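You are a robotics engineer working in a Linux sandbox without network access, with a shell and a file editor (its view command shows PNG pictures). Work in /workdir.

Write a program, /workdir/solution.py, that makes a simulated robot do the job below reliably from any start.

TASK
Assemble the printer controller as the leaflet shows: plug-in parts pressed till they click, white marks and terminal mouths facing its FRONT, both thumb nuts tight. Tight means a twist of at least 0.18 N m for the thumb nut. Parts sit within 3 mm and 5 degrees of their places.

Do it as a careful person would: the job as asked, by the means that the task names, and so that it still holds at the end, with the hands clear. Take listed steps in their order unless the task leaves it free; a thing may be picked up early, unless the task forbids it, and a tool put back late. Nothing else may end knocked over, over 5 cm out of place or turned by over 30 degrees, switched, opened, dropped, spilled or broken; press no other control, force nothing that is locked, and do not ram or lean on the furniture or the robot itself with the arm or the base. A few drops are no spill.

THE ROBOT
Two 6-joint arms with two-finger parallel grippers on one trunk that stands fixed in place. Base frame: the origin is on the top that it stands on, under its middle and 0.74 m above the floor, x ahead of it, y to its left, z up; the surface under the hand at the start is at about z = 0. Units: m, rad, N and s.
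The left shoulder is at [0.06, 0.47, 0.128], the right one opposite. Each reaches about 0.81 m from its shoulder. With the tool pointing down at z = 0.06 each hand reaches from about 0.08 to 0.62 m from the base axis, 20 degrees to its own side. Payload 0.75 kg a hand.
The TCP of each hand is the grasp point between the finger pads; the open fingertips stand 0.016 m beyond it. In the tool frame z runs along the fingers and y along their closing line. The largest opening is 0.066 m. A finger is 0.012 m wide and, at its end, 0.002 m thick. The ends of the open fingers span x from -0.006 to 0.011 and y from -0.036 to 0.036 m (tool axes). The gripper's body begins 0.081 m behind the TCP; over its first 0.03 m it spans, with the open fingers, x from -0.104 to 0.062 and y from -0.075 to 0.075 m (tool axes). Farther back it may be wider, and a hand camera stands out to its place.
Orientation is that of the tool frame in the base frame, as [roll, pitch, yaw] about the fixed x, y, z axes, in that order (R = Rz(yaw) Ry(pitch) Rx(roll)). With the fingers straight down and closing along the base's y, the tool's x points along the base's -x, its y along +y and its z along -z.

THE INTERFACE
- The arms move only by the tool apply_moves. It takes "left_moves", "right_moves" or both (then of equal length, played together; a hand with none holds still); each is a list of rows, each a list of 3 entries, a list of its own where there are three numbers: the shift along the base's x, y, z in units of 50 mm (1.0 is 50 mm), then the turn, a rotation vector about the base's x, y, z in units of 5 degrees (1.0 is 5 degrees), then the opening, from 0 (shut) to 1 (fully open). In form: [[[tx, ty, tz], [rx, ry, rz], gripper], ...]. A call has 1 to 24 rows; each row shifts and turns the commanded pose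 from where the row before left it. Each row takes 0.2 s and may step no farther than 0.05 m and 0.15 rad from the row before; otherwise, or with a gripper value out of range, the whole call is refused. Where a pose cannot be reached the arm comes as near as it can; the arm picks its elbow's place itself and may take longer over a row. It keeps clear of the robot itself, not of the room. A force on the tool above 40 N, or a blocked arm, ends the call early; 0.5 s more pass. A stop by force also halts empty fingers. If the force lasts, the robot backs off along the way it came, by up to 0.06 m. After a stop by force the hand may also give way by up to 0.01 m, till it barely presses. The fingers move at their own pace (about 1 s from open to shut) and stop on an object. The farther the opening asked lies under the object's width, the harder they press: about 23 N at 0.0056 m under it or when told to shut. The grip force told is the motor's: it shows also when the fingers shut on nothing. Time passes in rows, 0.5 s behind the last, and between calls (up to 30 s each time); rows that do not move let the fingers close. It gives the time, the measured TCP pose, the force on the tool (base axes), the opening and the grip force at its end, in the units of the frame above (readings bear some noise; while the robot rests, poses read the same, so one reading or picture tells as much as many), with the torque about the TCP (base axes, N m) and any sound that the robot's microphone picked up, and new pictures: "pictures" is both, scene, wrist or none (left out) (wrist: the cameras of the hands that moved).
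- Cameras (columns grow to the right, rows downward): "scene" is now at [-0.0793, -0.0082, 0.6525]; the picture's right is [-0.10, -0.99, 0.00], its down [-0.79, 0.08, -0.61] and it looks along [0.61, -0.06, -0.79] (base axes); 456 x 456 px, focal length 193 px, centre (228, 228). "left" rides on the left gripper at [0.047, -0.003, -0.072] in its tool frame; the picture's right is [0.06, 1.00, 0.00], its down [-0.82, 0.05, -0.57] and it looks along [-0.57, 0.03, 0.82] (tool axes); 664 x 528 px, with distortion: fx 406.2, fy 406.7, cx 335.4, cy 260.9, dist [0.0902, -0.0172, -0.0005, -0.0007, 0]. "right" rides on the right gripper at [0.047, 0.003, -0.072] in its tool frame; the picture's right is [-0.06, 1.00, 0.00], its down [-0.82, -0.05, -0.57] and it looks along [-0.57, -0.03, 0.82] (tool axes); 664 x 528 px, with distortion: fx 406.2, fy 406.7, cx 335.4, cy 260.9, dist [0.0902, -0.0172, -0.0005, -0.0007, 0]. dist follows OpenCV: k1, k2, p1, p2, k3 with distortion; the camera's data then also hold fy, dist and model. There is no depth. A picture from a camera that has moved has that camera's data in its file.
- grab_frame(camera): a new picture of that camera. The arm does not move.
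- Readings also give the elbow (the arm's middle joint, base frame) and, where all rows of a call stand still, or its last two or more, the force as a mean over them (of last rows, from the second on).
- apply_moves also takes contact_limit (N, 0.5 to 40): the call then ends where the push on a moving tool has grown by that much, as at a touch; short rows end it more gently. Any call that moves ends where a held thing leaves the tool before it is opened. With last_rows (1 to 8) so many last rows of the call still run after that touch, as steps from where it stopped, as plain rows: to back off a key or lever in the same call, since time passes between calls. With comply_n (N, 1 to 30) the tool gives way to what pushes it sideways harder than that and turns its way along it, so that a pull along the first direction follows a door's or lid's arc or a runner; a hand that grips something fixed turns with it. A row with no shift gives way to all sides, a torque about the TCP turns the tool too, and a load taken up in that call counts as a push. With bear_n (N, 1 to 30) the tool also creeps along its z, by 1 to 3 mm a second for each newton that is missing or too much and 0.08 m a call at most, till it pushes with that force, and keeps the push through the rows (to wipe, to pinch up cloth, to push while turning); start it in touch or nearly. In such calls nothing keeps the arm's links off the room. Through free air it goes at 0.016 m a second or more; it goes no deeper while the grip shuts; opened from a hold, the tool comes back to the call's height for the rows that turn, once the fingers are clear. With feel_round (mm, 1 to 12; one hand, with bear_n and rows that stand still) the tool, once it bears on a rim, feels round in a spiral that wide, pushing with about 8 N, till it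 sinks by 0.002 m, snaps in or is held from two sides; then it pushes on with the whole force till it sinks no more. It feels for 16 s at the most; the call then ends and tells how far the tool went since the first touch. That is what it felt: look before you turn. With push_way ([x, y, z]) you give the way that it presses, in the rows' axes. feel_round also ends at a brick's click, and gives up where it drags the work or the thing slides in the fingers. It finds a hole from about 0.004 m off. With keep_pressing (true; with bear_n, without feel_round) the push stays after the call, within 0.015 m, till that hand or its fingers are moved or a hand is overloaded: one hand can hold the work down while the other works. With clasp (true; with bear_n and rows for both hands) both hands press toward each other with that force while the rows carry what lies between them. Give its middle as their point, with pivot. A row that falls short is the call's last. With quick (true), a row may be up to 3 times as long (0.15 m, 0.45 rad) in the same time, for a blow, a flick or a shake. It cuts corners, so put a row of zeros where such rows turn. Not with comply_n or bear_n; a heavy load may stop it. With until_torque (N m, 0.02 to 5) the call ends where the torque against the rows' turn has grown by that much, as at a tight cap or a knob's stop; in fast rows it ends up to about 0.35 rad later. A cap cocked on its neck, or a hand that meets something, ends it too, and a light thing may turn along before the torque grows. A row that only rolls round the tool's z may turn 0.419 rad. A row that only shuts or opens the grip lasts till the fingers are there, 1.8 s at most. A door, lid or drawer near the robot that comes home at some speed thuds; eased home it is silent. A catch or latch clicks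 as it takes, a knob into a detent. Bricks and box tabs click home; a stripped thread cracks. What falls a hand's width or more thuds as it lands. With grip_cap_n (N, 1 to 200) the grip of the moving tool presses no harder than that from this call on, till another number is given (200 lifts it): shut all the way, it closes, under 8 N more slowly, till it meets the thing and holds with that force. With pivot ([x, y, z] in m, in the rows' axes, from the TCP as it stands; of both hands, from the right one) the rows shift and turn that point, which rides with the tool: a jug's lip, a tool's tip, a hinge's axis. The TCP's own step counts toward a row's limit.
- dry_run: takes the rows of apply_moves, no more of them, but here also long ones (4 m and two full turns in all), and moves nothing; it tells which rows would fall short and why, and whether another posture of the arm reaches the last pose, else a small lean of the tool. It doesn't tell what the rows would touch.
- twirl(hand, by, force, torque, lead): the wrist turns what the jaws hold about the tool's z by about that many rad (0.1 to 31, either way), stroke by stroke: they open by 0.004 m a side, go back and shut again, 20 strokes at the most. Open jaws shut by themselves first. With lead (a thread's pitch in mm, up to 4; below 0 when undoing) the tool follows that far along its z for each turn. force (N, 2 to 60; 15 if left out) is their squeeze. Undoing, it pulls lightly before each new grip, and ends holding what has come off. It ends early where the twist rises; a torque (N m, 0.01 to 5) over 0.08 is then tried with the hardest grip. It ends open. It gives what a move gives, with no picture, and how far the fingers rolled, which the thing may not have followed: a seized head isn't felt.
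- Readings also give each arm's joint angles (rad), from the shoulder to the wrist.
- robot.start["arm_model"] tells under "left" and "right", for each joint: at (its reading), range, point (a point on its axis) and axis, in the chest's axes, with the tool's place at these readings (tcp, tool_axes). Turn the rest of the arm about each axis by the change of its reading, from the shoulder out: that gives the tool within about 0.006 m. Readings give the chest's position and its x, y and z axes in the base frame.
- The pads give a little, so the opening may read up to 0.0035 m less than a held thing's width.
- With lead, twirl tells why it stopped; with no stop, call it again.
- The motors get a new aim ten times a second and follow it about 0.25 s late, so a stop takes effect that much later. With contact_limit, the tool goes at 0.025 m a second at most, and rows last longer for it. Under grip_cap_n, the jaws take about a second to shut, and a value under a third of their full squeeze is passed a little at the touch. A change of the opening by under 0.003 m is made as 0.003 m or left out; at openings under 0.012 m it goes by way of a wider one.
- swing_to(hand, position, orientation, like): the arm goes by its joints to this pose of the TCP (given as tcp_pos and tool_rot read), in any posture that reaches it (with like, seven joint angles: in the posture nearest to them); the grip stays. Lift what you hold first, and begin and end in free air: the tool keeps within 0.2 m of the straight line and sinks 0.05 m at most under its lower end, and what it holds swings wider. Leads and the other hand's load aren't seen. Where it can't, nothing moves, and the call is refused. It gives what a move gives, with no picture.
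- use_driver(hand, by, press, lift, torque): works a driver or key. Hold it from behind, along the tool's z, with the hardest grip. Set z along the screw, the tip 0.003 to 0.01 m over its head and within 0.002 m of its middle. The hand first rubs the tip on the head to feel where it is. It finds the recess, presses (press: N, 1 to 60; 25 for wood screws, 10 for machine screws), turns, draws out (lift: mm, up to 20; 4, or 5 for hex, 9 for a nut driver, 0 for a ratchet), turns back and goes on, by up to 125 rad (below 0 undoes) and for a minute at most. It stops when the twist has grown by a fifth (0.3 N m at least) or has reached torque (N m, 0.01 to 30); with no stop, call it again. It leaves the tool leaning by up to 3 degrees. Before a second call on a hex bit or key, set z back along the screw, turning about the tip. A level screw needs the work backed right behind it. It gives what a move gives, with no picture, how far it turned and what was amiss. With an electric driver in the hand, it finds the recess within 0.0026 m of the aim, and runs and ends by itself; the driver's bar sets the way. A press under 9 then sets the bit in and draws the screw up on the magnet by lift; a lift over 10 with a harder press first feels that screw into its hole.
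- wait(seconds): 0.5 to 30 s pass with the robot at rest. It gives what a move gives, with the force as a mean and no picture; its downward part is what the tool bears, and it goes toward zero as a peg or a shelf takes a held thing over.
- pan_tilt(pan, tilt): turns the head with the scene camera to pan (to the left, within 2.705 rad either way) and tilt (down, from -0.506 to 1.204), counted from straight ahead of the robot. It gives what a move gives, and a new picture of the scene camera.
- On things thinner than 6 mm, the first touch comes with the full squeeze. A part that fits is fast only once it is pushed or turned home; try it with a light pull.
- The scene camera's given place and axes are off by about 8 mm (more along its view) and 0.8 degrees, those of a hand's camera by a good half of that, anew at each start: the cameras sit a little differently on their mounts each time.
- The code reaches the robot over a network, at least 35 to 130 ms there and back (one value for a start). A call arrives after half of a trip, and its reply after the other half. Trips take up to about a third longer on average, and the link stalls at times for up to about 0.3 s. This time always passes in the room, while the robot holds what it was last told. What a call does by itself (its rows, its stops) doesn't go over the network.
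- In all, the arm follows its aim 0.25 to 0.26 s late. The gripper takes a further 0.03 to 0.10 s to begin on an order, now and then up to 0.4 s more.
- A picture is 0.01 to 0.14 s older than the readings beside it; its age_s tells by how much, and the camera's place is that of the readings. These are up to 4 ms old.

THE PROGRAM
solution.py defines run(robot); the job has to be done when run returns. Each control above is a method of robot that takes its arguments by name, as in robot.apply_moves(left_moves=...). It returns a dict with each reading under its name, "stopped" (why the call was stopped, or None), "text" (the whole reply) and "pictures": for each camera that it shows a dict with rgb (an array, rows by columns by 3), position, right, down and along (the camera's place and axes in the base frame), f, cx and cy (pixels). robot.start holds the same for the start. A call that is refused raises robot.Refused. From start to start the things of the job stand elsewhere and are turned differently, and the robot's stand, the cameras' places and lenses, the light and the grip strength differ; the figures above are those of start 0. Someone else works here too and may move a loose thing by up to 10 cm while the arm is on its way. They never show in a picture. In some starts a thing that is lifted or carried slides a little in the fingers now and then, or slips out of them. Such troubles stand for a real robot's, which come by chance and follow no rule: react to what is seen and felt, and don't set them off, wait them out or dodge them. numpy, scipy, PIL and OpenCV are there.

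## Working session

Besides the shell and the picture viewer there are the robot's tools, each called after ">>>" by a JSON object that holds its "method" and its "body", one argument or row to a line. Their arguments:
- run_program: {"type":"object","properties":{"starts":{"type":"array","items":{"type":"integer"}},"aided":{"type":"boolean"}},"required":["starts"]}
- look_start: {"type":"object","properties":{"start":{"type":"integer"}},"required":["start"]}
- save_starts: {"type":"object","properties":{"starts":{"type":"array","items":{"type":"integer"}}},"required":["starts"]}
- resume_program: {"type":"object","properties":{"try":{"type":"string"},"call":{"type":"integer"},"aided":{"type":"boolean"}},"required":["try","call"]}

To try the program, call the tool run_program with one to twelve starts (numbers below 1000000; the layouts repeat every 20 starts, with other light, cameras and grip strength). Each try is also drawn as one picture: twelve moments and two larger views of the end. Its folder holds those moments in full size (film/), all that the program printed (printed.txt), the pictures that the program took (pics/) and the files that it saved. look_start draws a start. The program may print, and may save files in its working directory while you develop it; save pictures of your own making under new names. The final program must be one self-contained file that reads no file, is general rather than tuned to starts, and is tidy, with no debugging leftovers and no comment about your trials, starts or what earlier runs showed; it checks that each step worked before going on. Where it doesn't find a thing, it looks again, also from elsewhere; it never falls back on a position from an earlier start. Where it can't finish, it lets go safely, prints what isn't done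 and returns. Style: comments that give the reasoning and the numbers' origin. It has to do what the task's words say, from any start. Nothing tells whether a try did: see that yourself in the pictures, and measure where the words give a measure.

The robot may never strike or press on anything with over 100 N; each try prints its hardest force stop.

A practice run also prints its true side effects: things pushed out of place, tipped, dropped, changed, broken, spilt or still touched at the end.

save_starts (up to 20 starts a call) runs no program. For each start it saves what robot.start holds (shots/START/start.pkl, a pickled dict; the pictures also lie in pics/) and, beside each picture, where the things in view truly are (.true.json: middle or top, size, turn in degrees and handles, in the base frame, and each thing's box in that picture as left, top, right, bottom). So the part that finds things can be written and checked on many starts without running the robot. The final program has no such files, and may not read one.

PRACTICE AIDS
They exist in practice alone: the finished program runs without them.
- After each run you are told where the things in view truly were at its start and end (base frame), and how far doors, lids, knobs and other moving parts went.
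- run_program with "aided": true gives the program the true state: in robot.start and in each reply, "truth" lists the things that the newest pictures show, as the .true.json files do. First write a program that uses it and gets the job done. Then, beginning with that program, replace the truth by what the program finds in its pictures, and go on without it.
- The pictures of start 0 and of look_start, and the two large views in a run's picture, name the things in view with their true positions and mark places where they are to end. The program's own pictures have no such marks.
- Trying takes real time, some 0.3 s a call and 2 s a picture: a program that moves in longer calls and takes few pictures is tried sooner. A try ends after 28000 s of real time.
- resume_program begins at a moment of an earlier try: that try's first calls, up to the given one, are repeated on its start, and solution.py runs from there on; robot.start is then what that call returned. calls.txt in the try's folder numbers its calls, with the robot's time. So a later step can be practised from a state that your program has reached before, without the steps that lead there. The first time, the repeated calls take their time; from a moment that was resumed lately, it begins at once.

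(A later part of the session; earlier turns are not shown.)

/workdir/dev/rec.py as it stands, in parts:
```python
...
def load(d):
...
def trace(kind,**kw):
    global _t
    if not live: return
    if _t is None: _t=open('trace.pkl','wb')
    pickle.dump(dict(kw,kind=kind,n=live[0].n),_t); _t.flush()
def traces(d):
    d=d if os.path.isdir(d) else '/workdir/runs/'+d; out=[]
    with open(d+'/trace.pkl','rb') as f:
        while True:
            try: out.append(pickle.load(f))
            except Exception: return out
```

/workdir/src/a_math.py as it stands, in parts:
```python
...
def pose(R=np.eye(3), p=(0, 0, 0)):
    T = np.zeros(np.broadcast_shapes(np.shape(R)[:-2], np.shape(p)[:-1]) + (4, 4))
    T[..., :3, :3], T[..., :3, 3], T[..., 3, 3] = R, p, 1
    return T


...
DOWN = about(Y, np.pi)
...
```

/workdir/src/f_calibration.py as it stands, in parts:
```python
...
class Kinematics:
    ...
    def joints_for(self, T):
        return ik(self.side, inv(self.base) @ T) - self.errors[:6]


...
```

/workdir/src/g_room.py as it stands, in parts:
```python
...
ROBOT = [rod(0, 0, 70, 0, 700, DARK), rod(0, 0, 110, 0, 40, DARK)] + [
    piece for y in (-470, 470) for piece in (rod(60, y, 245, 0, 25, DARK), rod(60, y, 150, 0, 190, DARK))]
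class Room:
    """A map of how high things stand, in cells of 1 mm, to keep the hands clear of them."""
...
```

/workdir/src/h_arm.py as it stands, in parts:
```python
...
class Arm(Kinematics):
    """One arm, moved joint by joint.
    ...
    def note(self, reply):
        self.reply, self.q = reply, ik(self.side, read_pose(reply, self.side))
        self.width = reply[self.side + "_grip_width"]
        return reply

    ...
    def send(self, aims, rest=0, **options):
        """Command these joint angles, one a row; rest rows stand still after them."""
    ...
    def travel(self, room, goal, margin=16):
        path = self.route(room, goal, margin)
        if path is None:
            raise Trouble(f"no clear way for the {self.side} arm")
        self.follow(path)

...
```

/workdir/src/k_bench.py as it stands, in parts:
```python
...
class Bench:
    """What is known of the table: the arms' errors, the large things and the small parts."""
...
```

```bash
cd /workdir && cat src/i_parts.py src/k_bench.py dev/x1.py dev/lib.py dev/rec.py dev/mk.py dev/p5.py
```

```text
# ------------------------------------------------------------ small parts

def directions(count):
    """Directions spread evenly over the sphere."""
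    z, a = 1 - (2 * np.arange(count) + 1) / count, np.arange(count) * np.pi * (3 - 5 ** .5)
    return np.c_[np.sqrt(1 - z * z) * np.cos(a), np.sqrt(1 - z * z) * np.sin(a), z]


class Kind:
    """A kind of small part. alike are the turns that leave it as it was."""
    SIDES, SPOTS = directions(160), 80

    def __init__(self, name, pieces, count, colours, alike=(np.eye(4),), round_=False):
        self.name, self.pieces, self.count, self.colours = name, pieces, count, colours
        self.alike, self.round = np.array(alike), round_
        self.solid = Solid(pieces, .7)
        self.middle, self.hull = self.solid.middle, self.solid.corners
        self.skin = skin(pieces, 3)

    def looks(self):
        """For each side it may be seen from: spots that show, their materials and the area (mm2) of each."""
        steps = np.arange(-self.solid.radius, self.solid.radius, MM)
        rays, out = np.c_[grid(steps, steps) / .25, np.ones(len(steps) ** 2)], []
        for side in self.SIDES:
            M = pose(turn_onto(side, -Z), .25 * Z) @ pose(p=-self.middle)
            depth, face = self.solid.cast(M, rays)
            hit = np.flatnonzero(face >= 0)
            few = hit[np.linspace(0, len(hit) - 1, self.SPOTS).astype(int)]
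            out.append((app(inv(M), rays[few] * depth[few, None]) - self.middle,
                        self.solid.materials[face[few]], len(hit) / self.SPOTS))
        spots, materials, area = map(np.array, zip(*out))
        return np.float32(spots), materials, area

    def attitudes(self):
        """Orientations to start a search from, some 20 degrees apart; the likeliest come exactly."""
        ups = np.vstack([np.eye(3), -np.eye(3), directions(90)])
        if self.round:
            return turn_onto(Z, np.vstack([ups, about(Z, np.arange(18) * 20 * DEG) @ X]))
        return (about(Z, np.arange(18) * 20 * DEG)[:, None] @ turn_onto(ups, Z)).reshape(-1, 3, 3)

    def apart(self, A, B):
        """The angle between two poses, as far as it makes a difference."""
        same = B @ self.alike
        if self.round:
            return angle(A[:3, 2], same[:, :3, 2]).min()
        return norm(rotvec(same[:, :3, :3] @ A[:3, :3].T)).min()


DRIVER = Kind("motor driver", driver(PD), 5, (BLUE, PURPLE))
MODULE = Kind("network module", module(PN), 1, (BLUE,))
BLUE_FUSE = Kind("blue fuse", fuse(PU, BLUE), 1, (BLUE,), (np.eye(4), HALF_TURN))
RED_FUSE = Kind("red fuse", fuse(PU, RED), 1, (RED,), (np.eye(4), HALF_TURN))
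TERMINAL = Kind("terminal block", terminal(PT), 4, (GREEN,))
PILLAR = Kind("pillar", pillar(PP), 2, (WHITE,), (np.eye(4), pose(about(X, np.pi), .034 * Z)), True)
NUT = Kind("thumb nut", nut(PK), 2, (DARK,), round_=True)
KINDS = [DRIVER, MODULE, BLUE_FUSE, RED_FUSE, TERMINAL, PILLAR, NUT]


class Part:
    def __init__(self, kind, T, merit=0., agreed=0., lead=0.):
        self.kind, self.T, self.merit, self.agreed, self.lead = kind, T, merit, agreed, lead

    @property
    def middle(self):
        return app(self.T, self.kind.middle)

    @property
    def worth(self):
        """Its merit as a share of what a flawless match would have."""
        _, materials, area = self.kind.looks
        return self.merit / np.mean(Evidence.FOR[materials].sum(1) * area)

    @property
    def tilt(self):
        return angle((self.T @ self.kind.alike)[:, :3, 2], Z).min()


class Evidence:
    """For each pixel of a picture (at half size), what it says for or against each material being there."""
    # Grey and dark are also the colours of the kit board and its shadows, so they prove less.
    FOR = np.float32([0, 1, 1, 1, 1, .5, .6, .8, .15, 0])
    AGAINST = np.float32([0, .7, .7, .7, .7, .3, .7, .5, .7, 0])

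    def __init__(self, shot, things):
        self.shot, self.eye = shot, shot.T[:3, 3]
        small = cv2.resize(shot.rgb, None, fx=.5, fy=.5, interpolation=cv2.INTER_AREA)
        fits = likeness(small / shot.white)
        fits[..., WHITE] = self.paleness(small)
        self.gain = np.float16(fits * self.FOR - (1 - fits) * self.AGAINST) * shot.free[::2, ::2, None]
        for pieces, T in things:
            self.explain(pieces, T)

    def paleness(self, small):
        """White plastic in the shade is no brighter than the kit board, but a trace less blue."""
        light, tint = tint_of(cv2.medianBlur(small, 3) / self.shot.white)
        warmth = np.float32(tint @ [16, -22])       # 0 for the kit board, 1 for white, 5 for the table
        bare = (norm(tint) < .03) & (light > .5)

        def behind(values, usual):
            levels = np.uint8(np.clip(np.where(bare, values - usual, 0) * 100 + 128, 0, 255))[::2, ::2].copy()
            return cv2.resize((cv2.medianBlur(levels, 25) - 128.) / 100, values.shape[::-1]) + usual

        usual_warmth, usual_light = (np.median(warmth[bare]), np.median(light[bare])) if bare.mean() > .1 else (0, 1)
        sign = ramp(warmth - behind(warmth, usual_warmth), .2, .55) + ramp(light / behind(light, usual_light), 1.1, 1.3)
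        return np.minimum(sign, 1) * ramp(light, .4, .6) * ramp(norm(tint - [.022, -.03]), .06, .035)

    def explain(self, pieces, T):
        """Pixels that a known thing accounts for speak for nothing else of its colours."""
        M = inv(self.shot.T) @ T
        covered = self.shot.cover(pieces, M, 2)[::2, ::2] > 0
        materials = list({piece[2] for piece in pieces} | {DARK, WHITE, GREY})
        gain = self.gain[covered]
        gain[:, materials] = np.minimum(gain[:, materials], 0)
        self.gain[covered] = gain

    def merit(self, kind, R, middles):
        """The evidence (mm2) for a part in each of these orientations and places."""
        spots, materials, area = kind.looks
        side = (np.einsum("ni,nij->nj", self.eye - middles, R) @ kind.SIDES.T).argmax(1)
        back = inv(self.shot.T)
        P = spots[side] @ np.float32(back[:3, :3] @ R).swapaxes(1, 2) + np.float32(app(back, middles))[:, None]
        u, v = (np.clip(P[..., k] / P[..., 2] * np.float32(self.shot.f[k] / 2) + np.float32(self.shot.c[k] / 2 + .25),
                        0, self.gain.shape[1 - k] - 1).astype(np.int32) for k in (0, 1))
        return self.gain[v, u, materials[side]].sum(1, dtype=np.float32) * area[side]

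    def sees(self, point, radius=.012):
        """The share of a ball round this point that shows."""
        P = app(inv(self.shot.T), point) + radius * np.array([[0, 0, 0], X, -X, Y, -Y])
        return self.shot.shows(P).mean()


def best_evidence(evidence, point, count=4):
    """The nearest pictures that show this point, if possible from different sides."""
    shown = [(e.sees(point) ** 2 / norm(e.eye - point), e) for e in evidence]
    shown, chosen = [[worth, e] for worth, e in shown if worth > 1.2], []
    while shown and len(chosen) < count:
        shown.sort(key=lambda entry: entry[0])
        chosen.append(shown.pop()[1])
        for entry in shown:
            entry[0] *= .6 + .4 * ramp(angle(entry[1].eye - point, chosen[-1].eye - point), 0, .4)
    return chosen


def sites(evidence, points, materials, radius=.007):
    """How strongly the pictures agree on a patch of these materials round each point."""
    total, seen, least = np.zeros(len(points)), np.zeros(len(points)), np.ones(len(points))
    for e in evidence:
        P = app(inv(e.shot.T), points)
        shown = np.flatnonzero(e.shot.shows(P) & (P[:, 2] < .4))
        if len(shown):
            size = int(radius * e.shot.f[0] / np.median(P[shown, 2])) | 1
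            patch = np.float32(np.maximum(e.gain[..., materials].max(-1), 0)) / e.FOR[materials[0]]
            u, v = (e.shot.project(P[shown]) / 2).astype(int).T
            strength = cv2.blur(patch, (size, size))[v, u]
            total[shown] += strength
            seen[shown] += 1
            least[shown] = np.minimum(least[shown], strength)
    return (total + least * (seen > 0)) / (seen + 2)


def search(kind, evidence, point, floor, rounds=6):
    """The pose of a part of this kind near the point that the pictures support best.

    All orientations are scored by their colours, the best are improved by random
    steps, and the edges are fitted last. lead tells how far the runner-up,
    turned otherwise, is behind.
    """
    rng = np.random.default_rng(0)

    def lowest(R):
        return (R[:, 2] @ (kind.hull - kind.middle).T).min(1)

    def merit(R, middles):
        # A part neither sinks into the floor nor hovers above the pockets' rims.
        above = (middles[:, 2] + lowest(R) - floor[0]) / MM
        wrong = np.maximum(-1 - above, 0) + np.maximum(above - (floor[1] - floor[0]) / MM - 1, 0)
        return np.mean([e.merit(kind, R, middles) for e in evidence], 0) - 15 * wrong

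    R = kind.attitudes
    middles = np.tile(point, (len(R), 1))
    if len(R) < 500:
        R, middles = np.tile(R, (8, 1, 1)), np.tile(middles, (8, 1)) + rng.normal(0, .004, (8 * len(R), 3))
    middles[:, 2] = np.clip(middles[:, 2], floor[0] - lowest(R), floor[1] - lowest(R))
    scores = merit(R, middles)
    for k, keep in enumerate((90, 60, 40, 24, 16, 12)[:rounds]):
        best = np.argsort(-scores)[:keep]
        size = np.r_[0, np.ones(1200 // keep // 2)][:, None] * .75 ** k
        steps = rng.normal(size=(2, keep, len(size), 3)) * size
        R = (rot(steps[0] * 9 * DEG) @ R[best, None]).reshape(-1, 3, 3)
        middles = (middles[best, None] + steps[1] * 2.5 * MM).reshape(-1, 3)
        scores = merit(R, middles)
        best = scores.reshape(keep, -1).argmax(1) + np.arange(keep) * len(size)
        R, middles, scores = R[best], middles[best], scores[best]
    found, tried = [], []
    for k in np.argsort(-scores):
        T = pose(R[k], middles[k] - R[k] @ kind.middle)
        if len(tried) < 4 and scores[k] > .6 * scores.max() and all(kind.apart(T, old) > 15 * DEG for old in tried):
            tried.append(T)
            fit = Fit(kind.solid, [e.shot for e in evidence], T, (4, 3, 2), (.002, .2))
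            colours = merit(fit.T[None, :3, :3], app(fit.T, kind.middle)[None])[0]
            found.append(Part(kind, fit.T, colours * (.4 + fit.agreed) if colours > 0 else colours, fit.agreed))
    if not found:
        return None
    found.sort(key=lambda part: -part.merit)
    rivals = [part.merit for part in found if kind.apart(part.T, found[0].T) > 25 * DEG]
    found[0].lead = 1 - max(rivals, default=0) / max(found[0].merit, 1)
    return found[0]


def floor_under(room, point):
    """The lowest and the highest that a part near this point can rest on."""
    near = room.height(point + grid(*[np.arange(-.014, .015, .002)] * 2, [0]))
    return near.min(), min(near.max(), near.min() + .025)


def find_parts(evidence, room, points, wanted):
    """Parts of the wanted kinds near these points; room holds what they may rest on.

    The colours are gone through from the plainest to the faintest. Each part
    found explains its pixels, so that they are not taken for another.
    """
    found = []
    points = points[room.height(points) < .03]
    points = np.vstack([points + (np.minimum(room.height(points), KIT_TOP) + z)[:, None] * Z for z in (.005, .012, .019)])
    for colour in (GREEN, RED, BLUE, DARK, WHITE):
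        kinds = [kind for kind in set(wanted) if kind.colours[0] == colour]
        if not kinds:
            continue
        materials = sorted({m for kind in kinds for m in kind.colours})
        strength, failed = sites(evidence, points, materials), 0
        while strength.max() > .1 and failed < 5:
            point = points[strength.argmax()]
            near = norm((points - point)[:, :2]) < .012
            point = np.average(points[near], 0, strength[near] ** 4)
            strength[near], chosen = 0, best_evidence(evidence, point)
            options = [search(kind, chosen, point, floor_under(room, point)) for kind in kinds if chosen]
            part = max(filter(None, options), key=lambda part: part.merit, default=None)
            if part is None or part.worth < .2 or any(norm(part.middle - other.middle) < .009 for other in found):
                failed += 1
                trace("rejected", point=point, part=part and (part.kind.name, part.merit, part.agreed))  #dev
                continue
            found.append(part)
            for e in evidence:
                e.explain(part.kind.pieces, part.T)
            near = (norm(points - part.middle) < .05) & (strength > 0)
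            strength[near] = sites(evidence, points[near], materials)
    return found


# ------------------------------------------------------------------ bench

class Bench:
    """What is known of the table: the arms' errors, the large things and the small parts."""
    PARKED = {side: ik(side, pose(DOWN, (.3, SHOULDER[side][1], .25))) for side in SHOULDER}

    def __init__(self, robot):
        self.robot = robot
        self.arms = {side: Arm(robot, side) for side in SHOULDER}
        self.left, self.right = self.arms.values()
        self.places, self.parts, self.leaflet = {}, [], None

    def room(self, without=()):
        things = [(ROBOT, np.eye(4)), (LEAFLET, self.leaflet)]
        things += [(LANDMARKS[name].pieces, T) for name, T in self.places.items() if name not in without]
        things += [(part.kind.pieces, part.T) for part in self.parts if part not in without]
        return Room(things)

    def park(self, arm):
        if abs(arm.q - self.PARKED[arm.side]).max() > .1:
            arm.travel(self.room(), self.PARKED[arm.side])

    def look_over(self):
        """With the arms out of the way, find the large things from the head."""
        unknown = Room([(ROBOT, np.eye(4)), ([block(350, 0, 500, 900, 0, 80, DARK)], np.eye(4))])
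        for arm in self.arms.values():
            arm.travel(unknown, self.PARKED[arm.side])
        for pan, tilt in ((0, 1.05), (0, .9), (.2, 1.15), (-.2, 1.15)):
            self.robot.pan_tilt(pan=pan, tilt=tilt)
            self.robot.wait(seconds=.5)
            found = overview(self.robot.grab_frame(camera="scene")["pictures"]["scene"])
            if found:
                view, self.places = found
                self.leaflet = find_leaflet(view, self.places["kit"]).T
                return
        raise Trouble("the kit is not in sight")

    def varied_shots(self, arm, targets, count):
        """Pictures of these places from postures as unlike each other as can be."""
        room = self.room()
        q, _ = arm.viewpoints(room, np.repeat(targets, 400, 0), .25, 32)
        q = q[abs(q[:, 5]) < 2]
        weighed, chosen = q * [4, 3, 2, 1.5, 2, 1], [arm.effort(q).argmin()]
        while len(chosen) < count:
            chosen.append(norm(weighed[:, None] - weighed[chosen]).min(1).argmax())
        shots, q = [], list(q[chosen])
        while q:
            arm.travel(room, q.pop(arm.effort(np.array(q)).argmin()), 32)
            shots.append(arm.look())
        return shots

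    def bare_points(self):
        """Points of the kit board on which none of the large things stands."""
        points = app(self.places["kit"], grid(np.arange(-.35, .351, .01), np.arange(-.13, .131, .01), [0]))
        return points[self.room().height(points, 16) < KIT_TOP + MM]

    def calibrate(self):
        """Let each hand camera look at the large things, and so find their places and the arms' errors."""
        arms, rough, bare = list(self.arms.values()), dict(self.places), self.bare_points()
        middle, shots, sightings = self.places["chassis"][:3, 3], [], []
        for arm, side in ((self.left, -1), (self.right, 1)):
            targets = np.vstack([app(self.places["kit"], [(side * x, y, 0) for x in (.2, .28) for y in (-.06, .04)]), middle])
            own = self.varied_shots(arm, targets, 8)
            if arm is self.left:
                self.park(arm)
            seen = [(shot, app(inv(shot.T), bare)) for shot in own]
            arm.white = arm.white * bare_colour(np.vstack([s.colours(s.project(P[s.shows(P)])) for s, P in seen]))
            sightings += sight_fingers([shot.refresh() for shot in own])
            shots += own
        known, votes = list(sightings), dict.fromkeys(self.places, 0)
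        adjust(arms, self.places, rough, sightings)
        for shot in shots:
            unsure = len({id(s.q) for s in sightings if s.arm is shot.arm}) < 4
            sightings += sight_landmarks(shot.refresh(), self.places, votes, unsure)
            for name in [name for name in votes if votes[name] < 0]:
                votes[name], rough[name] = -votes[name], rough[name] @ HALF_TURN
                for s in sightings:
                    s.M = s.M @ HALF_TURN if s.name == name else s.M
            adjust(arms, self.places, rough, sightings)
        # Now that the arms are known, every match starts close to the truth.
        sightings = known + [s for shot in shots for s in sight_landmarks(shot.refresh(), self.places, votes, False)]
        misses = norm(adjust(arms, self.places, rough, sightings))
        self.leaflet = self.places["kit"] @ inv(rough["kit"]) @ self.leaflet
        trace("calibrated", arms={a.side: (a.given_mount, a.errors, a.white) for a in arms}, places=dict(self.places), leaflet=self.leaflet, misses=misses, votes=votes, names=[(s.arm.side, s.name) for s in sightings])  #dev
        return [shot.refresh() for shot in shots]
def run(robot):
    b=Bench(robot); robot.tag='over'; b.look_over(); robot.tag='cal'; b.calibrate()
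    a=b.right; rng=np.random.default_rng(1); room=b.room()
    for p in ((.3,-.25,.12),(.35,-.03,.13)):
        robot.tag='go'; T=pose(DOWN,p); a.travel(room,a.joints_for(T)); q=a.q
        robot.tag='wiggle'
        for k in (1,-1,1,-1): a.send([q+k*.03*np.array([1,1,-1,1,1,1])*f for f in (0,.7,1)],1)
        a.slack=np.clip(a.slack,-a.band,a.band)
        for k in range(3):
            G=pose(about(Z,rng.uniform(-1,1))@DOWN,p+rng.uniform(-.02,.02,3)); robot.tag='slide'; a.slide_to(G); robot.tag='settle'; m=a.settle(G,within=.0003,tries=5); trace('goal',q=a.joints_for(G),m=m)
            G=shifted(G,-.02*Z); robot.tag='down'; a.slide_to(G,.004); trace('goal',q=a.joints_for(G),m=a.miss(G,.012*Z))
    robot.tag='board'; L=b.left; B=b.places['board']
    eye=lambda c,seed: (lambda q,_: a.travel(b.room(),q[(q[:,0]+.2*a.effort(q)).argmin()]))(*a.viewpoints(b.room(),np.tile(c,(2000,1)),.2,seed=seed))
    b.park(a)
    G=B@pose(DOWN@about(Z,np.pi/2),[0,-.0031,.022-.012+.016])
    if not usable(L.joints_for(G)) or abs(L.joints_for(G)[5])>1.6: G=G@HALF_TURN
    L.opening=.05; L.travel(room,L.joints_for(shifted(G,.04*Z))); s=L.look(); f=Fit(LANDMARKS['board'],[s],B); trace('fit',T=f.T,T0=B,ag=f.agreed)
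    G=f.T@inv(B)@G; B=f.T; L.slide_to(shifted(G,.014*Z)); L.settle(shifted(G,.014*Z)); L.slide_to(G,.004); L.look()
    L.set_opening(0); L.look(); H=inv(L.tool)@B
    L.slide_to(shifted(G,.03*Z),.004); L.slide_to(shifted(G,.09*Z)); s=L.look(); f=Fit(LANDMARKS['board'],[s],L.tool@H,(8,5,3,2)); trace('fit',T=f.T,T0=L.tool@H,ag=f.agreed); H=inv(L.tool)@f.T
    C=b.places['chassis']; top=lambda z: C@pose(p=z*Z)@inv(H)
    L.load=app(H,skin(BOARD[:1],10)); L.travel(b.room(['board']),L.joints_for(top(.09))); L.slide_to(top(.072)); L.settle(top(.072))
    s=L.look(); f=Fit(LANDMARKS['board'],[s],L.tool@H); trace('fit',T=f.T,T0=L.tool@H,ag=f.agreed); H=inv(L.tool)@f.T
    L.settle(top(.071)); 
    # the right camera watches from the side
    tgt=app(C,[0,0,.04])-[0,.06,0]; R=about(Z,np.pi/2)@about(Y,-.35)@DOWN; T=pose(R,tgt-R@app(a.mount,[0,-.04,.2])); a.travel(room,a.joints_for(T)); 
    def watch(z):
        s=a.look(); trace('watch',z=z,board=L.tool@H,cam=s.T,q=a.q)
    watch(.071)
    for z in (.06,.045,.03,.02,.014):
        L.slide_to(top(z),.003); trace('goal',q=L.joints_for(top(z)),m=L.miss(top(z),.012*Z)); watch(z)
    L.set_opening(.05); watch(0); L.load=np.zeros((0,3)); L.slide_to(shifted(L.tool,.06*Z)); L.look(); watch(0)
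import os; os.environ['OMP_NUM_THREADS']=os.environ['OPENBLAS_NUM_THREADS']='1'
import glob, pickle, time, sys
for _f in sorted(glob.glob('/workdir/src/*.py')): exec(compile(open(_f).read(),_f,'exec'))
from rec import load, pic, trace, traces
np.set_printoptions(precision=2,suppress=True,linewidth=200)
def save(n,im): cv2.imwrite('/workdir/pics/'+n+'.png',np.ascontiguousarray(im[:,:,::-1]))
def tile(ims,n):
    h=max(i.shape[0] for i in ims); w=max(i.shape[1] for i in ims)
    ims=[np.pad(i,((0,h-i.shape[0]),(0,w-i.shape[1]),(0,0))) for i in ims]; ims+=[np.zeros_like(ims[0])]*(-len(ims)%n)
    return np.vstack([np.hstack(ims[k:k+n]) for k in range(0,len(ims),n)])
def readT(r,h): return pose(Rotation.from_euler('xyz',r[h+'_tool_rot']).as_matrix(),r[h+'_tcp_pos'])
def camT(p):
    u,_,v=np.linalg.svd(np.array([p['right'],p['down'],p['along']]).T); return pose(u@v,p['position'])
def draw(v,items=(),k=1,gamma=.75,im=None,at=None,half=60):
    "items: (solid,T world); at: crop round this world point"
    o=np.zeros(2); src=v.rgb
    if at is not None:
        o=np.clip(np.round(v.pixels(at)),0,v.size)-half; src=np.pad(src,((half,half),(half,half),(0,0)))[int(o[1])+half:int(o[1])+3*half,int(o[0])+half:int(o[0])+3*half]
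    im=cv2.resize((255*(src/255.)**gamma).astype(np.uint8),None,fx=k,fy=k,interpolation=cv2.INTER_CUBIC)
    for S,T in items:
        M=inv(v.T)@T; i,n,m=S.edges(v,M)
        for u in (v.project(app(M,S.points[i]))-o+.5)*k-.5: cv2.circle(im,(int(round(u[0])),int(round(u[1]))),0,(255,255,0),-1)
    return im
def fitcad(make,P,free,sets,reaches=(4,3,3,2,2),step=1.,leeway=(.002,.05),prior=1.):
    "sets: [views,T,args]; poses free, shape shared"
    P=dict(P); nf=len(free)
    for reach in reaches:
        H=np.eye(nf)/prior**2; g=np.zeros(nf); ag=[]; cache={}
        for st in sets:
            A=[];Bm=[];W=[];E=[]; vs,T,args=st[:3]; lw=st[3] if len(st)>3 else leeway
            f=Fit.__new__(Fit); f.T=T; f.pivot=None; pairs=[]
            for v,a in zip(vs,args or [()]*len(vs)):
                if a not in cache:
                    S=Solid(make(P,*a),step); d=[]
                    for k in free:
                        e=(Solid(make({**P,k:P[k]+.01},*a),1e3).ends-S.ends)/.01; d.append(e[S.edge,0]*(1-S.share[:,None])+e[S.edge,1]*S.share[:,None])
                    cache[a]=S,np.array(d).reshape(nf,-1,3)
                S,d=cache[a]
                if f.pivot is None: f.pivot=app(T,S.middle)
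                M=inv(v.T)@T; i,n,m=S.edges(v,M)
                if len(i)<8: continue
                px=v.project(app(M,S.points[i])); off,sure=seek_edges(v,px,n,m,reach); e,J,_=f.misses(v,S.points[i],n,px+off[:,None]*n,sure)
                A.append(J); Bm.append(np.einsum('ni,kni->nk',J[:,:3]@T[:3,:3],d[:,i])); W.append(sure/(1+(e/max(.7,.4*reach))**2)**2/4); E.append(e)
            if not A: continue
            A,Bm,W,E=map(np.concatenate,(A,Bm,W,E)); Ai=np.linalg.inv(A.T@(A*W[:,None])+np.diag(np.repeat(lw,6//len(lw))**-2.)); C=A.T@(Bm*W[:,None]); b=A.T@(W*E)
            H+=Bm.T@(Bm*W[:,None])-C.T@Ai@C; g+=Bm.T@(W*E)-C.T@Ai@b; ag.append((st,Ai,C,b,f.pivot,np.mean((abs(E)<1)&(W>.02))))
        dx=np.linalg.solve(H,g)
        for k,a in zip(free,dx): P[k]+=a
        for st,Ai,C,b,pv,_ in ag: st[1]=nudge(st[1],Ai@(b-C@dx),pv)
    sd=np.sqrt(np.diag(np.linalg.inv(H)))
    print(', '.join('%s=%.2f(%.2f)'%(k,P[k],s) for k,s in zip(free,sd))); print('agreed',np.round([a[-1] for a in ag],2)[:30])
    return P
def calibrated(s):
    L=load(f'009_start{s}'); c,places=pickle.load(open(f'/workdir/dev/cal{s}.pkl','rb')); arms={}
    for h,(m,e,w) in c.items(): a=arms[h]=Kinematics(h,m); a.set_errors(e); a.white=w
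    return L,arms,places,lambda r,h: Shot(arms[h],pic(r,h),ik(h,readT(r,h)),r[h+'_grip_width'])
GOOD=(2,6,8,10,13,16,18,19)
def truth_parts(L,places):
    "true small parts, shifted into the calibrated frame"
    tr={}
    for r in L:
        for t in r.get('truth',[]):
            if max(t['size'])<.04: tr[(t['name'],*np.round(t['centre'],3))]=t
    b=[u for r in L for u in r.get('truth',[]) if u['name']=='main board'][0]; G=places['board']@inv(flat(*b['centre'][:2],.021,b['yaw']*DEG))
    return [dict(t,c=app(G,np.array(t['centre'])),a=t['yaw']*DEG+yaw_of(G)) for t in tr.values()]
import pickle, time, numpy as np, cv2, glob, os
def strip(r):
    r=dict(r); r['pictures']={k:{a:b for a,b in p.items() if a!='rgb'} for k,p in (r.get('pictures') or {}).items()}; return r
class Rec:
    "records every call (without the pixels, which the run folder holds anyway)"
    def __init__(s,robot):
        live.append(s); s._r=robot; s.start=robot.start; s.Refused=robot.Refused; s._f=open('rec.pkl','wb'); s.tag=''; s.n=0; s._put('start',{},robot.start)
    def _put(s,name,kw,r): pickle.dump((name,kw,strip(r) if isinstance(r,dict) else r,s.tag,time.time(),time.process_time()),s._f); s._f.flush()
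    def __getattr__(s,name):
        def f(**kw):
            s.n+=1
            try: r=getattr(s._r,name)(**kw)
            except s.Refused as e: s._put(name,kw,str(e)); raise
            s._put(name,kw,r); return r
        return f
def load(d):
    d=d if os.path.isdir(d) else '/workdir/runs/'+d; out=[]
    with open(d+'/rec.pkl','rb') as f:
        while True:
            try: name,kw,r,tag,t,cpu=pickle.load(f)
            except Exception: break
            if not isinstance(r,dict): r={'refused':r,'pictures':{}}
            r.update(call=name,kw=kw,tag=tag,real=t,cpu=cpu,n=len(out),dir=d); out.append(r)
    for cam in ('scene','left','right'):
        for r,f in zip([r for r in out if cam in r['pictures']],sorted(glob.glob(d+'/pics/*_%s.png'%cam),key=lambda f:int(os.path.basename(f).split('_')[0]))): r['pictures'][cam]['file']=f
    return out
def pic(r,cam):
    p=dict(r['pictures'][cam]); p['rgb']=np.ascontiguousarray(cv2.imread(p['file'])[:,:,::-1]); return p
_t=None; live=[]
def trace(kind,**kw):
    global _t
    if not live: return
    if _t is None: _t=open('trace.pkl','wb')
    pickle.dump(dict(kw,kind=kind,n=live[0].n),_t); _t.flush()
def traces(d):
    d=d if os.path.isdir(d) else '/workdir/runs/'+d; out=[]
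    with open(d+'/trace.pkl','rb') as f:
        while True:
            try: out.append(pickle.load(f))
            except Exception: return out
"mk.py [exp.py]: solution.py = src + recording (+ experiment);  mk.py final: without the dev lines"
import glob,sys
s=''.join(open(f).read() for f in sorted(glob.glob('/workdir/src/*.py')))
if sys.argv[1:]==['final']: s=''.join(l for l in s.splitlines(True) if not l.rstrip().endswith('#dev'))
else:
    s="import os,sys; os.environ['OMP_NUM_THREADS']=os.environ['OPENBLAS_NUM_THREADS']='1'; sys.path.insert(0,'/workdir/dev')\nimport rec as _rec\ntrace=_rec.trace\n"+s
    for f in sys.argv[1:]: s+='\n\n'+open('/workdir/dev/'+f).read()
    s+='\n\n_run=run\ndef run(robot): cv2.setNumThreads(1); _run(_rec.Rec(robot))\n'
open('/workdir/solution.py','w').write(s); compile(s,'s','exec'); print(len(s.splitlines()),'lines')
from lib import *
NAME={'motor driver':'motor driver','network module':'network module','red fuse':'flat fuse','blue fuse':'flat fuse','terminal block':'terminal block','pillar':'bridge pillar','thumb nut':'thumb nut'}
def report(found,tp):
    out=[]; left=list(found)
    for t in tp:
        c=[p for p in left if NAME[p.kind.name]==t['name'] and norm(p.middle-t['c'])<.012]
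        if not c: out.append('MISSED %s %s tilt %d'%(t['name'],t['c'].round(3),t['tilt'])); continue
        p=c[0]; left.remove(p); tl=t['tilt'] if p.kind is not PILLAR else min(t['tilt'],180-t['tilt']); dy=(yaw_of(p.T)-t['a'])/DEG; per=180 if 'fuse' in t['name'] else 360; dy=0 if p.kind.round else (dy+per/2)%per-per/2
        bad=abs(p.tilt/DEG-tl)>6 or (abs(dy)>8 and abs(p.T[2,0])<.9) or norm(p.middle-t['c'])>.0035
        out.append(('BAD ' if bad else '')+'%s w%.2f a%.2f l%.2f'%(p.kind.name[:3],p.worth,p.agreed,p.lead)+(' d%.1f tilt %d/%d dy%d'%(norm(p.middle-t['c'])/MM,p.tilt/DEG,tl,dy) if bad else ''))
    return out+['EXTRA %s %s w%.2f a%.2f'%(p.kind.name,p.middle.round(3),p.worth,p.agreed) for p in left]
if __name__=='__main__':
  for s in map(int,sys.argv[2:]):
    L,arms,places,mk=calibrated(s); shots=[mk(r,'right') for r in L if r['tag'] in sys.argv[1] and 'right' in r['pictures']]
    things=[(KIT[1:],places['kit']),(ROBOT,np.eye(4)),(LEAFLET,places['kit']@pose(p=[0,.187,-.009]))]+[(LANDMARKS[n].pieces,T) for n,T in places.items() if n!='kit']
    t=time.time(); ev=[Evidence(v,things) for v in shots]; room=Room(things+[(KIT,places['kit'])])
    found=find_parts(ev,room,grid(np.arange(-.05,.6,.003),np.arange(-.48,.2,.003),[0]),KINDS)
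    print(s,'%.0fs'%(time.time()-t),'; '.join(report(found,truth_parts(L,places))),flush=True); pickle.dump([(KINDS.index(p.kind),p.T,p.worth,p.agreed) for p in found],open(f'/tmp/parts{s}.pkl','wb'))
```

```bash
cd /workdir && ls runs | tail -30; ls pics | head -50; python -c "
import json
d=json.load(open('shots/4/pics/000_scene.true.json'))
print(type(d))
for t in (d if isinstance(d,list) else d.get('things',d))[:40]: print({k:v for k,v in t.items() if k!='box'})
" | cut -c1-220
```

```text
002_start13
003_start1
004_start1
005_start1
005_start16
005_start5
006_start1
007_start1
008_start1
009_start0
009_start10
009_start13
009_start16
009_start17
009_start18
009_start19
009_start2
009_start4
009_start5
009_start6
009_start8
010_start13
010_start4
011_start4
a.png
b.png
c.png
d.png
scenes0.png
scenes1.png
<class 'dict'>
{'name': 'controller chassis', 'centre': [0.299, 0.038, 0.042], 'size': [0.216, 0.148, 0.066], 'yaw': -90.0, 'tilt': 0, 'foot_top_z': [0.009, 0.075]}
{'name': 'main board', 'centre': [0.231, 0.287, 0.031], 'size': [0.192, 0.124, 0.024], 'yaw': -90.0, 'tilt': 0, 'foot_top_z': [0.019, 0.043]}
{'name': 'bridge pillar', 'centre': [0.432, -0.132, 0.026], 'size': [0.014, 0.014, 0.034], 'yaw': -38.0, 'tilt': 0, 'foot_top_z': [0.009, 0.043]}
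{'name': 'bridge pillar', 'centre': [0.427, -0.08, 0.026], 'size': [0.014, 0.014, 0.034], 'yaw': 19.0, 'tilt': 0, 'foot_top_z': [0.009, 0.043]}
{'name': 'fan bridge', 'centre': [0.378, 0.288, 0.027], 'size': [0.192, 0.044, 0.016], 'yaw': -90.0, 'tilt': 0, 'foot_top_z': [0.019, 0.035]}
{'name': 'motor driver', 'centre': [0.349, -0.105, 0.021], 'size': [0.021, 0.025, 0.021], 'yaw': 116.0, 'tilt': 7, 'foot_top_z': [0.009, 0.033]}
{'name': 'motor driver', 'centre': [0.425, -0.033, 0.02], 'size': [0.021, 0.025, 0.021], 'yaw': -15.0, 'tilt': 0, 'foot_top_z': [0.009, 0.03]}
{'name': 'motor driver', 'centre': [0.324, -0.209, 0.022], 'size': [0.021, 0.025, 0.021], 'yaw': -90.0, 'tilt': 0, 'foot_top_z': [0.012, 0.033]}
{'name': 'motor driver', 'centre': [0.441, -0.249, 0.02], 'size': [0.021, 0.025, 0.021], 'yaw': 105.0, 'tilt': 0, 'foot_top_z': [0.009, 0.03]}
{'name': 'motor driver', 'centre': [0.292, -0.327, 0.02], 'size': [0.021, 0.025, 0.021], 'yaw': -126.0, 'tilt': 0, 'foot_top_z': [0.009, 0.03]}
{'name': 'network module', 'centre': [0.261, -0.107, 0.018], 'size': [0.022, 0.029, 0.018], 'yaw': -93.0, 'tilt': 0, 'foot_top_z': [0.009, 0.027]}
{'name': 'terminal block', 'centre': [0.045, -0.086, 0.007], 'size': [0.018, 0.013, 0.022], 'yaw': 46.0, 'tilt': 90, 'foot_top_z': [0.0, 0.013]}
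{'name': 'terminal block', 'centre': [0.125, -0.301, 0.009], 'size': [0.018, 0.013, 0.022], 'yaw': 147.0, 'tilt': 90, 'foot_top_z': [0.0, 0.018]}
{'name': 'terminal block', 'centre': [0.028, -0.203, 0.007], 'size': [0.018, 0.013, 0.022], 'yaw': -42.0, 'tilt': 90, 'foot_top_z': [0.0, 0.013]}
{'name': 'terminal block', 'centre': [0.157, -0.26, 0.016], 'size': [0.018, 0.013, 0.022], 'yaw': 11.0, 'tilt': 90, 'foot_top_z': [0.009, 0.022]}
{'name': 'thumb nut', 'centre': [0.393, -0.19, 0.017], 'size': [0.026, 0.026, 0.015], 'yaw': 105.0, 'tilt': 0, 'foot_top_z': [0.009, 0.024]}
```

```bash
cd /workdir && ls runs/011_start4 runs/011_start4/film; cat runs/011_start4/calls.txt | tail -5
```

```text
runs/011_start4:
calls.txt
film
film.png
pics
printed.txt
rec.pkl
solution.py
trace.pkl

runs/011_start4/film:
00_0s.png
01_10s.png
02_32s.png
03_50s.png
04_72s.png
05_95s.png
06_109s.png
07_142s.png
08_167s.png
09_197s.png
10_235s.png
11_268s.png
139 262.9 s apply_moves
140 263.7 s apply_moves
141 266.0 s apply_moves
142 266.8 s apply_moves
143 267.6 s apply_moves
```

View /workdir/runs/011_start4/film/11_268s.png

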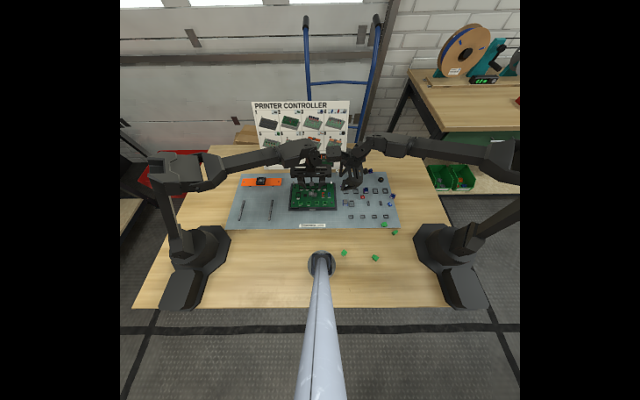

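```bash
cd /workdir/dev && cat > q1.py <<'E'
from lib import *
import json
# statistics of the true small parts over the 20 layouts
import collections
rows=collections.defaultdict(list)
for s in range(20):
    tr={}
    for f in glob.glob(f'/workdir/shots/{s}/pics/*.true.json'):
        d=json.load(open(f)); d=d.get('things',d) if isinstance(d,dict) else d
        for t in d:
            if max(t['size'])<.04: tr[(t['name'],*np.round(t['centre'],3))]=t
    for t in tr.values(): rows[t['name']].append((t['tilt'],t['foot_top_z'][0],*t['centre'][:2]))
for n,r in rows.items():
    r=np.array(r); print(n,len(r),'x',r[:,2].min(),r[:,2].max(),'y',r[:,3].min(),r[:,3].max()); print('  ',sorted(collections.Counter((int(round(a/5)*5)) for a in r[:,0]).items()))
E
python q1.py
```

```text
bridge pillar 37 x 0.295 0.507 y -0.21 0.136
   [(0, 34), (60, 1), (70, 1), (90, 1)]
motor driver 98 x 0.239 0.522 y -0.415 0.042
   [(0, 70), (5, 5), (10, 6), (20, 1), (25, 2), (60, 5), (105, 7), (115, 2)]
network module 20 x 0.261 0.484 y -0.225 0.09
   [(0, 18), (10, 2)]
flat fuse 30 x 0.244 0.505 y -0.387 -0.207
   [(70, 1), (75, 1), (90, 26), (115, 2)]
terminal block 67 x -0.013 0.253 y -0.389 -0.036
   [(60, 1), (90, 63), (95, 1), (180, 2)]
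thumb nut 7 x 0.393 0.459 y -0.377 -0.19
   [(0, 6), (50, 1)]
```

```bash
cd /workdir && cat > dev/x2.py <<'E'
def run(robot):
    a=Arm(robot,'right'); room=Room([(ROBOT,np.eye(4))]); l=Arm(robot,'left'); l.travel(room,Bench.PARKED['left'])
    for p in ((.36,-.04,.16),(.2,-.25,.16)):
        robot.tag='go'; a.travel(room,a.joints_for(pose(DOWN,p)))
        for f in (0,.4,.8,1.1,1.4,.5,0,-.4,-.8,-1.1,-1.4,0):
            robot.tag='f%.1f'%f; aim=a.q+f*a.band; trace('set',f=f,q=a.q,aim=aim); a.send([aim]); trace('obs',q=a.q,t=a.reply['clock'],F=a.reply['right_wrist_force'])
            for s in (.5,1,2,3):
                a.note(robot.wait(seconds=s)); a.slack=aim-a.q; trace('obs',q=a.q,t=a.reply['clock'],F=a.reply['right_wrist_force'])
E
python dev/mk.py x2.py
```

```text
1378 lines
```

>>> {"method": "run_program", "body": {
  "starts": [4],
  "aided": true
}}

```text
start 4: the program ran to its end; ended at 243 s after 123 calls; force stops 0; side effects: none; picture: runs/012_start4/film.png
truly, at the start (base frame, m): controller chassis middle [0.299, 0.038, 0.042], turned -90.0 degrees; main board middle [0.231, 0.287, 0.031], turned -90.0 degrees; bridge pillar middle [0.432, -0.132, 0.026], turned -38.0 degrees; bridge pillar middle [0.427, -0.08, 0.026], turned 19.0 degrees; fan bridge middle [0.378, 0.288, 0.027], turned -90.0 degrees; motor driver middle [0.349, -0.105, 0.021], turned 116.0 degrees; motor driver middle [0.425, -0.033, 0.02], turned -15.0 degrees; motor driver middle [0.324, -0.209, 0.022], turned -90.0 degrees; motor driver middle [0.441, -0.249, 0.02], turned 105.0 degrees; motor driver middle [0.292, -0.327, 0.02], turned -126.0 degrees; network module middle [0.261, -0.107, 0.018], turned -93.0 degrees; terminal block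 middle [0.045, -0.086, 0.007], turned 46.0 degrees; terminal block middle [0.125, -0.301, 0.009], turned 147.0 degrees; terminal block middle [0.028, -0.203, 0.007], turned -42.0 degrees; terminal block middle [0.157, -0.26, 0.016], turned 11.0 degrees; thumb nut middle [0.393, -0.19, 0.017], turned 105.0 degrees
truly, at the end (base frame, m): controller chassis middle [0.299, 0.038, 0.042], turned -90.0 degrees; main board middle [0.231, 0.287, 0.031], turned -90.0 degrees; bridge pillar middle [0.432, -0.132, 0.026], turned -38.0 degrees; bridge pillar middle [0.427, -0.08, 0.026], turned 19.0 degrees; fan bridge middle [0.378, 0.288, 0.027], turned -90.0 degrees; motor driver middle [0.349, -0.105, 0.021], turned 116.0 degrees; motor driver middle [0.425, -0.033, 0.02], turned -15.0 degrees; motor driver middle [0.324, -0.209, 0.022], turned -90.0 degrees; motor driver middle [0.441, -0.249, 0.02], turned 105.0 degrees; motor driver middle [0.292, -0.327, 0.02], turned -126.0 degrees; network module middle [0.261, -0.107, 0.018], turned -93.0 degrees; flat fuse middle [0.294, -0.191, 0.012], turned 5.0 degrees; flat fuse middle [0.252, -0.305, 0.012], turned 112.0 degrees; terminal block middle [0.045, -0.086, 0.007], turned 46.0 degrees; terminal block middle [0.125, -0.301, 0.009], turned 147.0 degrees; terminal block middle [0.028, -0.203, 0.007], turned -42.0 degrees
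```

```bash
cd /workdir/dev && cat > q2.py <<'E'
from lib import *
tr=[t for t in traces('012_start4') if t['kind'] in('set','obs')]
np.set_printoptions(precision=1,suppress=True,linewidth=220)
k=0
while k<len(tr):
    s=tr[k]; o=tr[k+1:k+6]; k+=6
    print('%4.1f'%s['f'],' | '.join(' '.join('%4.1f'%((x['q']-s['q'])[j]*1e3) for x in (o[0],o[1],o[2],o[4])) for j in (0,1,2,3,4,5)))
print([round(x['t']-o[0]['t'],1) for x in o])
E
python q2.py
```

```text
 0.0 -0.0 -0.0 -0.0 -0.2 |  0.8  0.8  0.7  3.4 | -1.7 -1.7 -1.3 -3.6 | -0.0 -0.0 -0.0 -0.3 |  0.9  0.9  0.5 -1.2 | -0.1 -0.1 -0.1 -0.3
 0.4  0.4  0.5  0.3  0.6 | -2.1 -1.6 -1.3 -0.1 | 10.6  9.9  9.4  7.5 | -0.4 -0.4 -0.4 -0.4 | -2.7 -2.4 -2.2 -1.6 |  1.4  1.5  1.4  1.7
 0.8  0.6  0.7  0.7  1.6 | -0.2  0.3  0.3  2.2 | 19.4 18.6 18.6 15.6 | -1.0 -0.9 -0.9 -2.0 | -8.9 -8.6 -8.6 -5.8 |  3.9  7.0  7.0  7.8
 1.1  1.3  1.5  1.5  2.5 |  1.6  0.5  2.9  3.3 | 10.3 15.0 12.1 14.1 |  1.8  0.7  1.2  0.1 |  1.4 -0.5  2.7  2.0 |  0.4  0.5  0.5  1.5
 1.4  3.4  3.1  3.5  3.4 |  5.3  5.1  5.6  8.0 |  5.1  6.5  6.9  8.3 |  0.6  1.5  0.4  1.5 |  5.5  4.9  5.6  7.4 | 10.2 10.0 10.3 10.1
 0.5  0.5  0.6  0.8  1.2 | -0.2 -0.5  1.0  1.9 |  2.1  3.3  2.1  3.9 |  1.0  1.0 -0.1  0.5 |  0.0 -0.9  0.5  0.6 | -1.6 -1.4 -1.3 -0.9
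 0.0  0.3  0.3  0.7  0.5 | -1.7 -1.7 -0.7 -0.9 |  5.2  5.8  4.9  6.8 | -0.5 -0.5 -1.6 -1.6 | -6.3 -6.9 -5.3 -7.1 |  0.4  0.4  0.8  0.5
-0.4 -0.2  0.3  0.3  0.0 |  0.3  1.3 -0.5  0.1 | -1.2 -3.2 -0.5 -3.2 | -5.0 -6.4 -6.1 -5.8 |  1.1  2.5 -0.7 -0.7 | -0.3  0.2  0.3  0.0
-0.8 -0.0 -0.1 -0.4 -0.2 | -1.0 -0.3 -1.5 -0.6 |  1.1 -0.8 -0.8 -5.4 | -5.8 -5.8 -6.4 -7.0 | -3.9 -2.7 -4.3 -3.4 |  0.0 -0.1 -0.3 -0.1
-1.1 -0.3 -0.4  0.7  0.1 |  0.8 -1.4 -0.8 -2.8 | -4.3 -1.5 -4.2 -4.5 | -13.1 -13.6 -15.3 -13.9 | -3.9 -7.3 -6.3 -7.9 | -0.3 -0.3  0.7  0.2
-1.4 -0.5 -0.5 -0.7 -1.3 |  0.0  0.8  1.9 -0.4 | -6.1 -9.1 -12.6 -12.9 | -8.6 -8.9 -8.9 -10.1 | -8.1 -7.3 -4.8 -7.8 | -0.5 -0.6 -0.9 -1.5
 0.0  0.3  0.2  0.4  1.0 | -0.8 -1.2 -1.5 -2.0 |  7.5  8.9 10.1 12.3 | -4.7 -4.7 -4.7 -5.8 | -12.2 -13.2 -14.1 -14.2 |  0.8  0.7  0.9  1.5
 0.0  0.8  2.3  2.3  1.2 | -2.6 -4.3 -4.5 -7.1 | -0.1 -1.0 -1.8 -1.2 | -1.3 -2.0 -1.4 -0.1 |  6.7  6.5  6.7  4.7 |  1.1  2.7  2.5  1.1
 0.4  1.2  5.3  5.3  5.1 | -1.2 -2.2 -2.3 -2.8 |  0.0 -0.8 -1.1 -1.4 |  1.6  0.9  0.9  0.9 |  2.3  7.2  7.6  8.3 |  7.8 10.1 10.1  9.9
 0.8  1.9  0.7  2.0  2.3 | -1.6 -1.4 -0.8 -2.2 |  2.4  2.2  2.0  3.3 |  3.3  5.1  4.0  4.0 |  3.5  4.5  5.8  6.0 |  8.2  6.6  8.1  8.5
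 1.1  9.8  5.6  5.8  5.7 | -0.7 -0.1 -0.5 -0.2 |  1.0  0.8  1.5  2.6 |  2.6  6.1  6.1  6.5 |  9.5 11.0 10.7 10.7 | 18.3 13.3 13.4 13.3
 1.4  3.9  5.7  5.7  6.8 | -0.4 -1.4 -0.5 -1.3 |  4.0  6.2  6.1  7.9 |  5.5  5.5  5.4  5.4 |  9.6  8.3  9.7 11.0 | 10.6 12.4 12.4 14.4
 0.5  3.3  3.3  3.3  2.1 | -0.8 -1.0 -1.0 -2.1 |  0.5 -0.1 -0.3 -1.5 |  0.6  0.6  0.6  1.5 |  6.0  6.7  7.1  7.6 | 11.1 11.1 11.1  9.7
 0.0  2.3  3.5  3.5  2.5 | -1.4 -2.6 -2.7 -3.8 |  0.2  0.2 -0.4 -3.0 | -0.9 -2.2 -2.2 -2.1 |  2.9  2.3  3.0  4.4 |  2.5  4.0  4.0  3.1
-0.4  0.4  1.4  0.4  1.7 | -9.7 -9.3 -9.0 -10.7 | -0.0 -2.1 -3.3 -5.4 | -1.5 -2.4 -2.0 -1.9 | -0.2  1.0  1.1  0.4 |  0.9  2.0  1.0  0.3
-0.8 -0.3 -0.5 -0.6  0.1 | -11.1 -12.4 -12.3 -13.5 | -4.6 -4.9 -7.0 -9.0 | -5.0 -4.9 -4.5 -5.2 |  1.5  0.8  2.0  0.3 |  0.8  0.6  0.4  1.2
-1.1 -1.4 -1.3  0.2  0.3 | -8.8 -11.3 -11.4 -12.7 | -8.7 -9.6 -10.9 -13.4 | -4.1 -4.0 -5.8 -6.2 |  1.7  0.6  1.1  1.3 | -0.8 -0.7  1.1  1.1
-1.4  0.6  0.8  0.5  2.0 | -9.1 -10.4 -10.5 -12.3 | -14.3 -14.4 -16.1 -18.1 | -10.3 -11.1 -11.1 -13.4 | -0.1 -1.3  0.3 -0.3 |  1.6  1.9  1.5  3.1
 0.0 -1.2 -0.6 -0.0  1.4 | -0.4 -0.3 -1.1 -2.9 | -0.4 -1.1 -1.8 -3.8 |  1.9  1.8  0.5  0.0 |  1.7  2.4  2.0  2.3 | -1.4 -0.9 -0.2  1.2
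[0.0, 1.1, 2.6, 5.2, 8.8]
```

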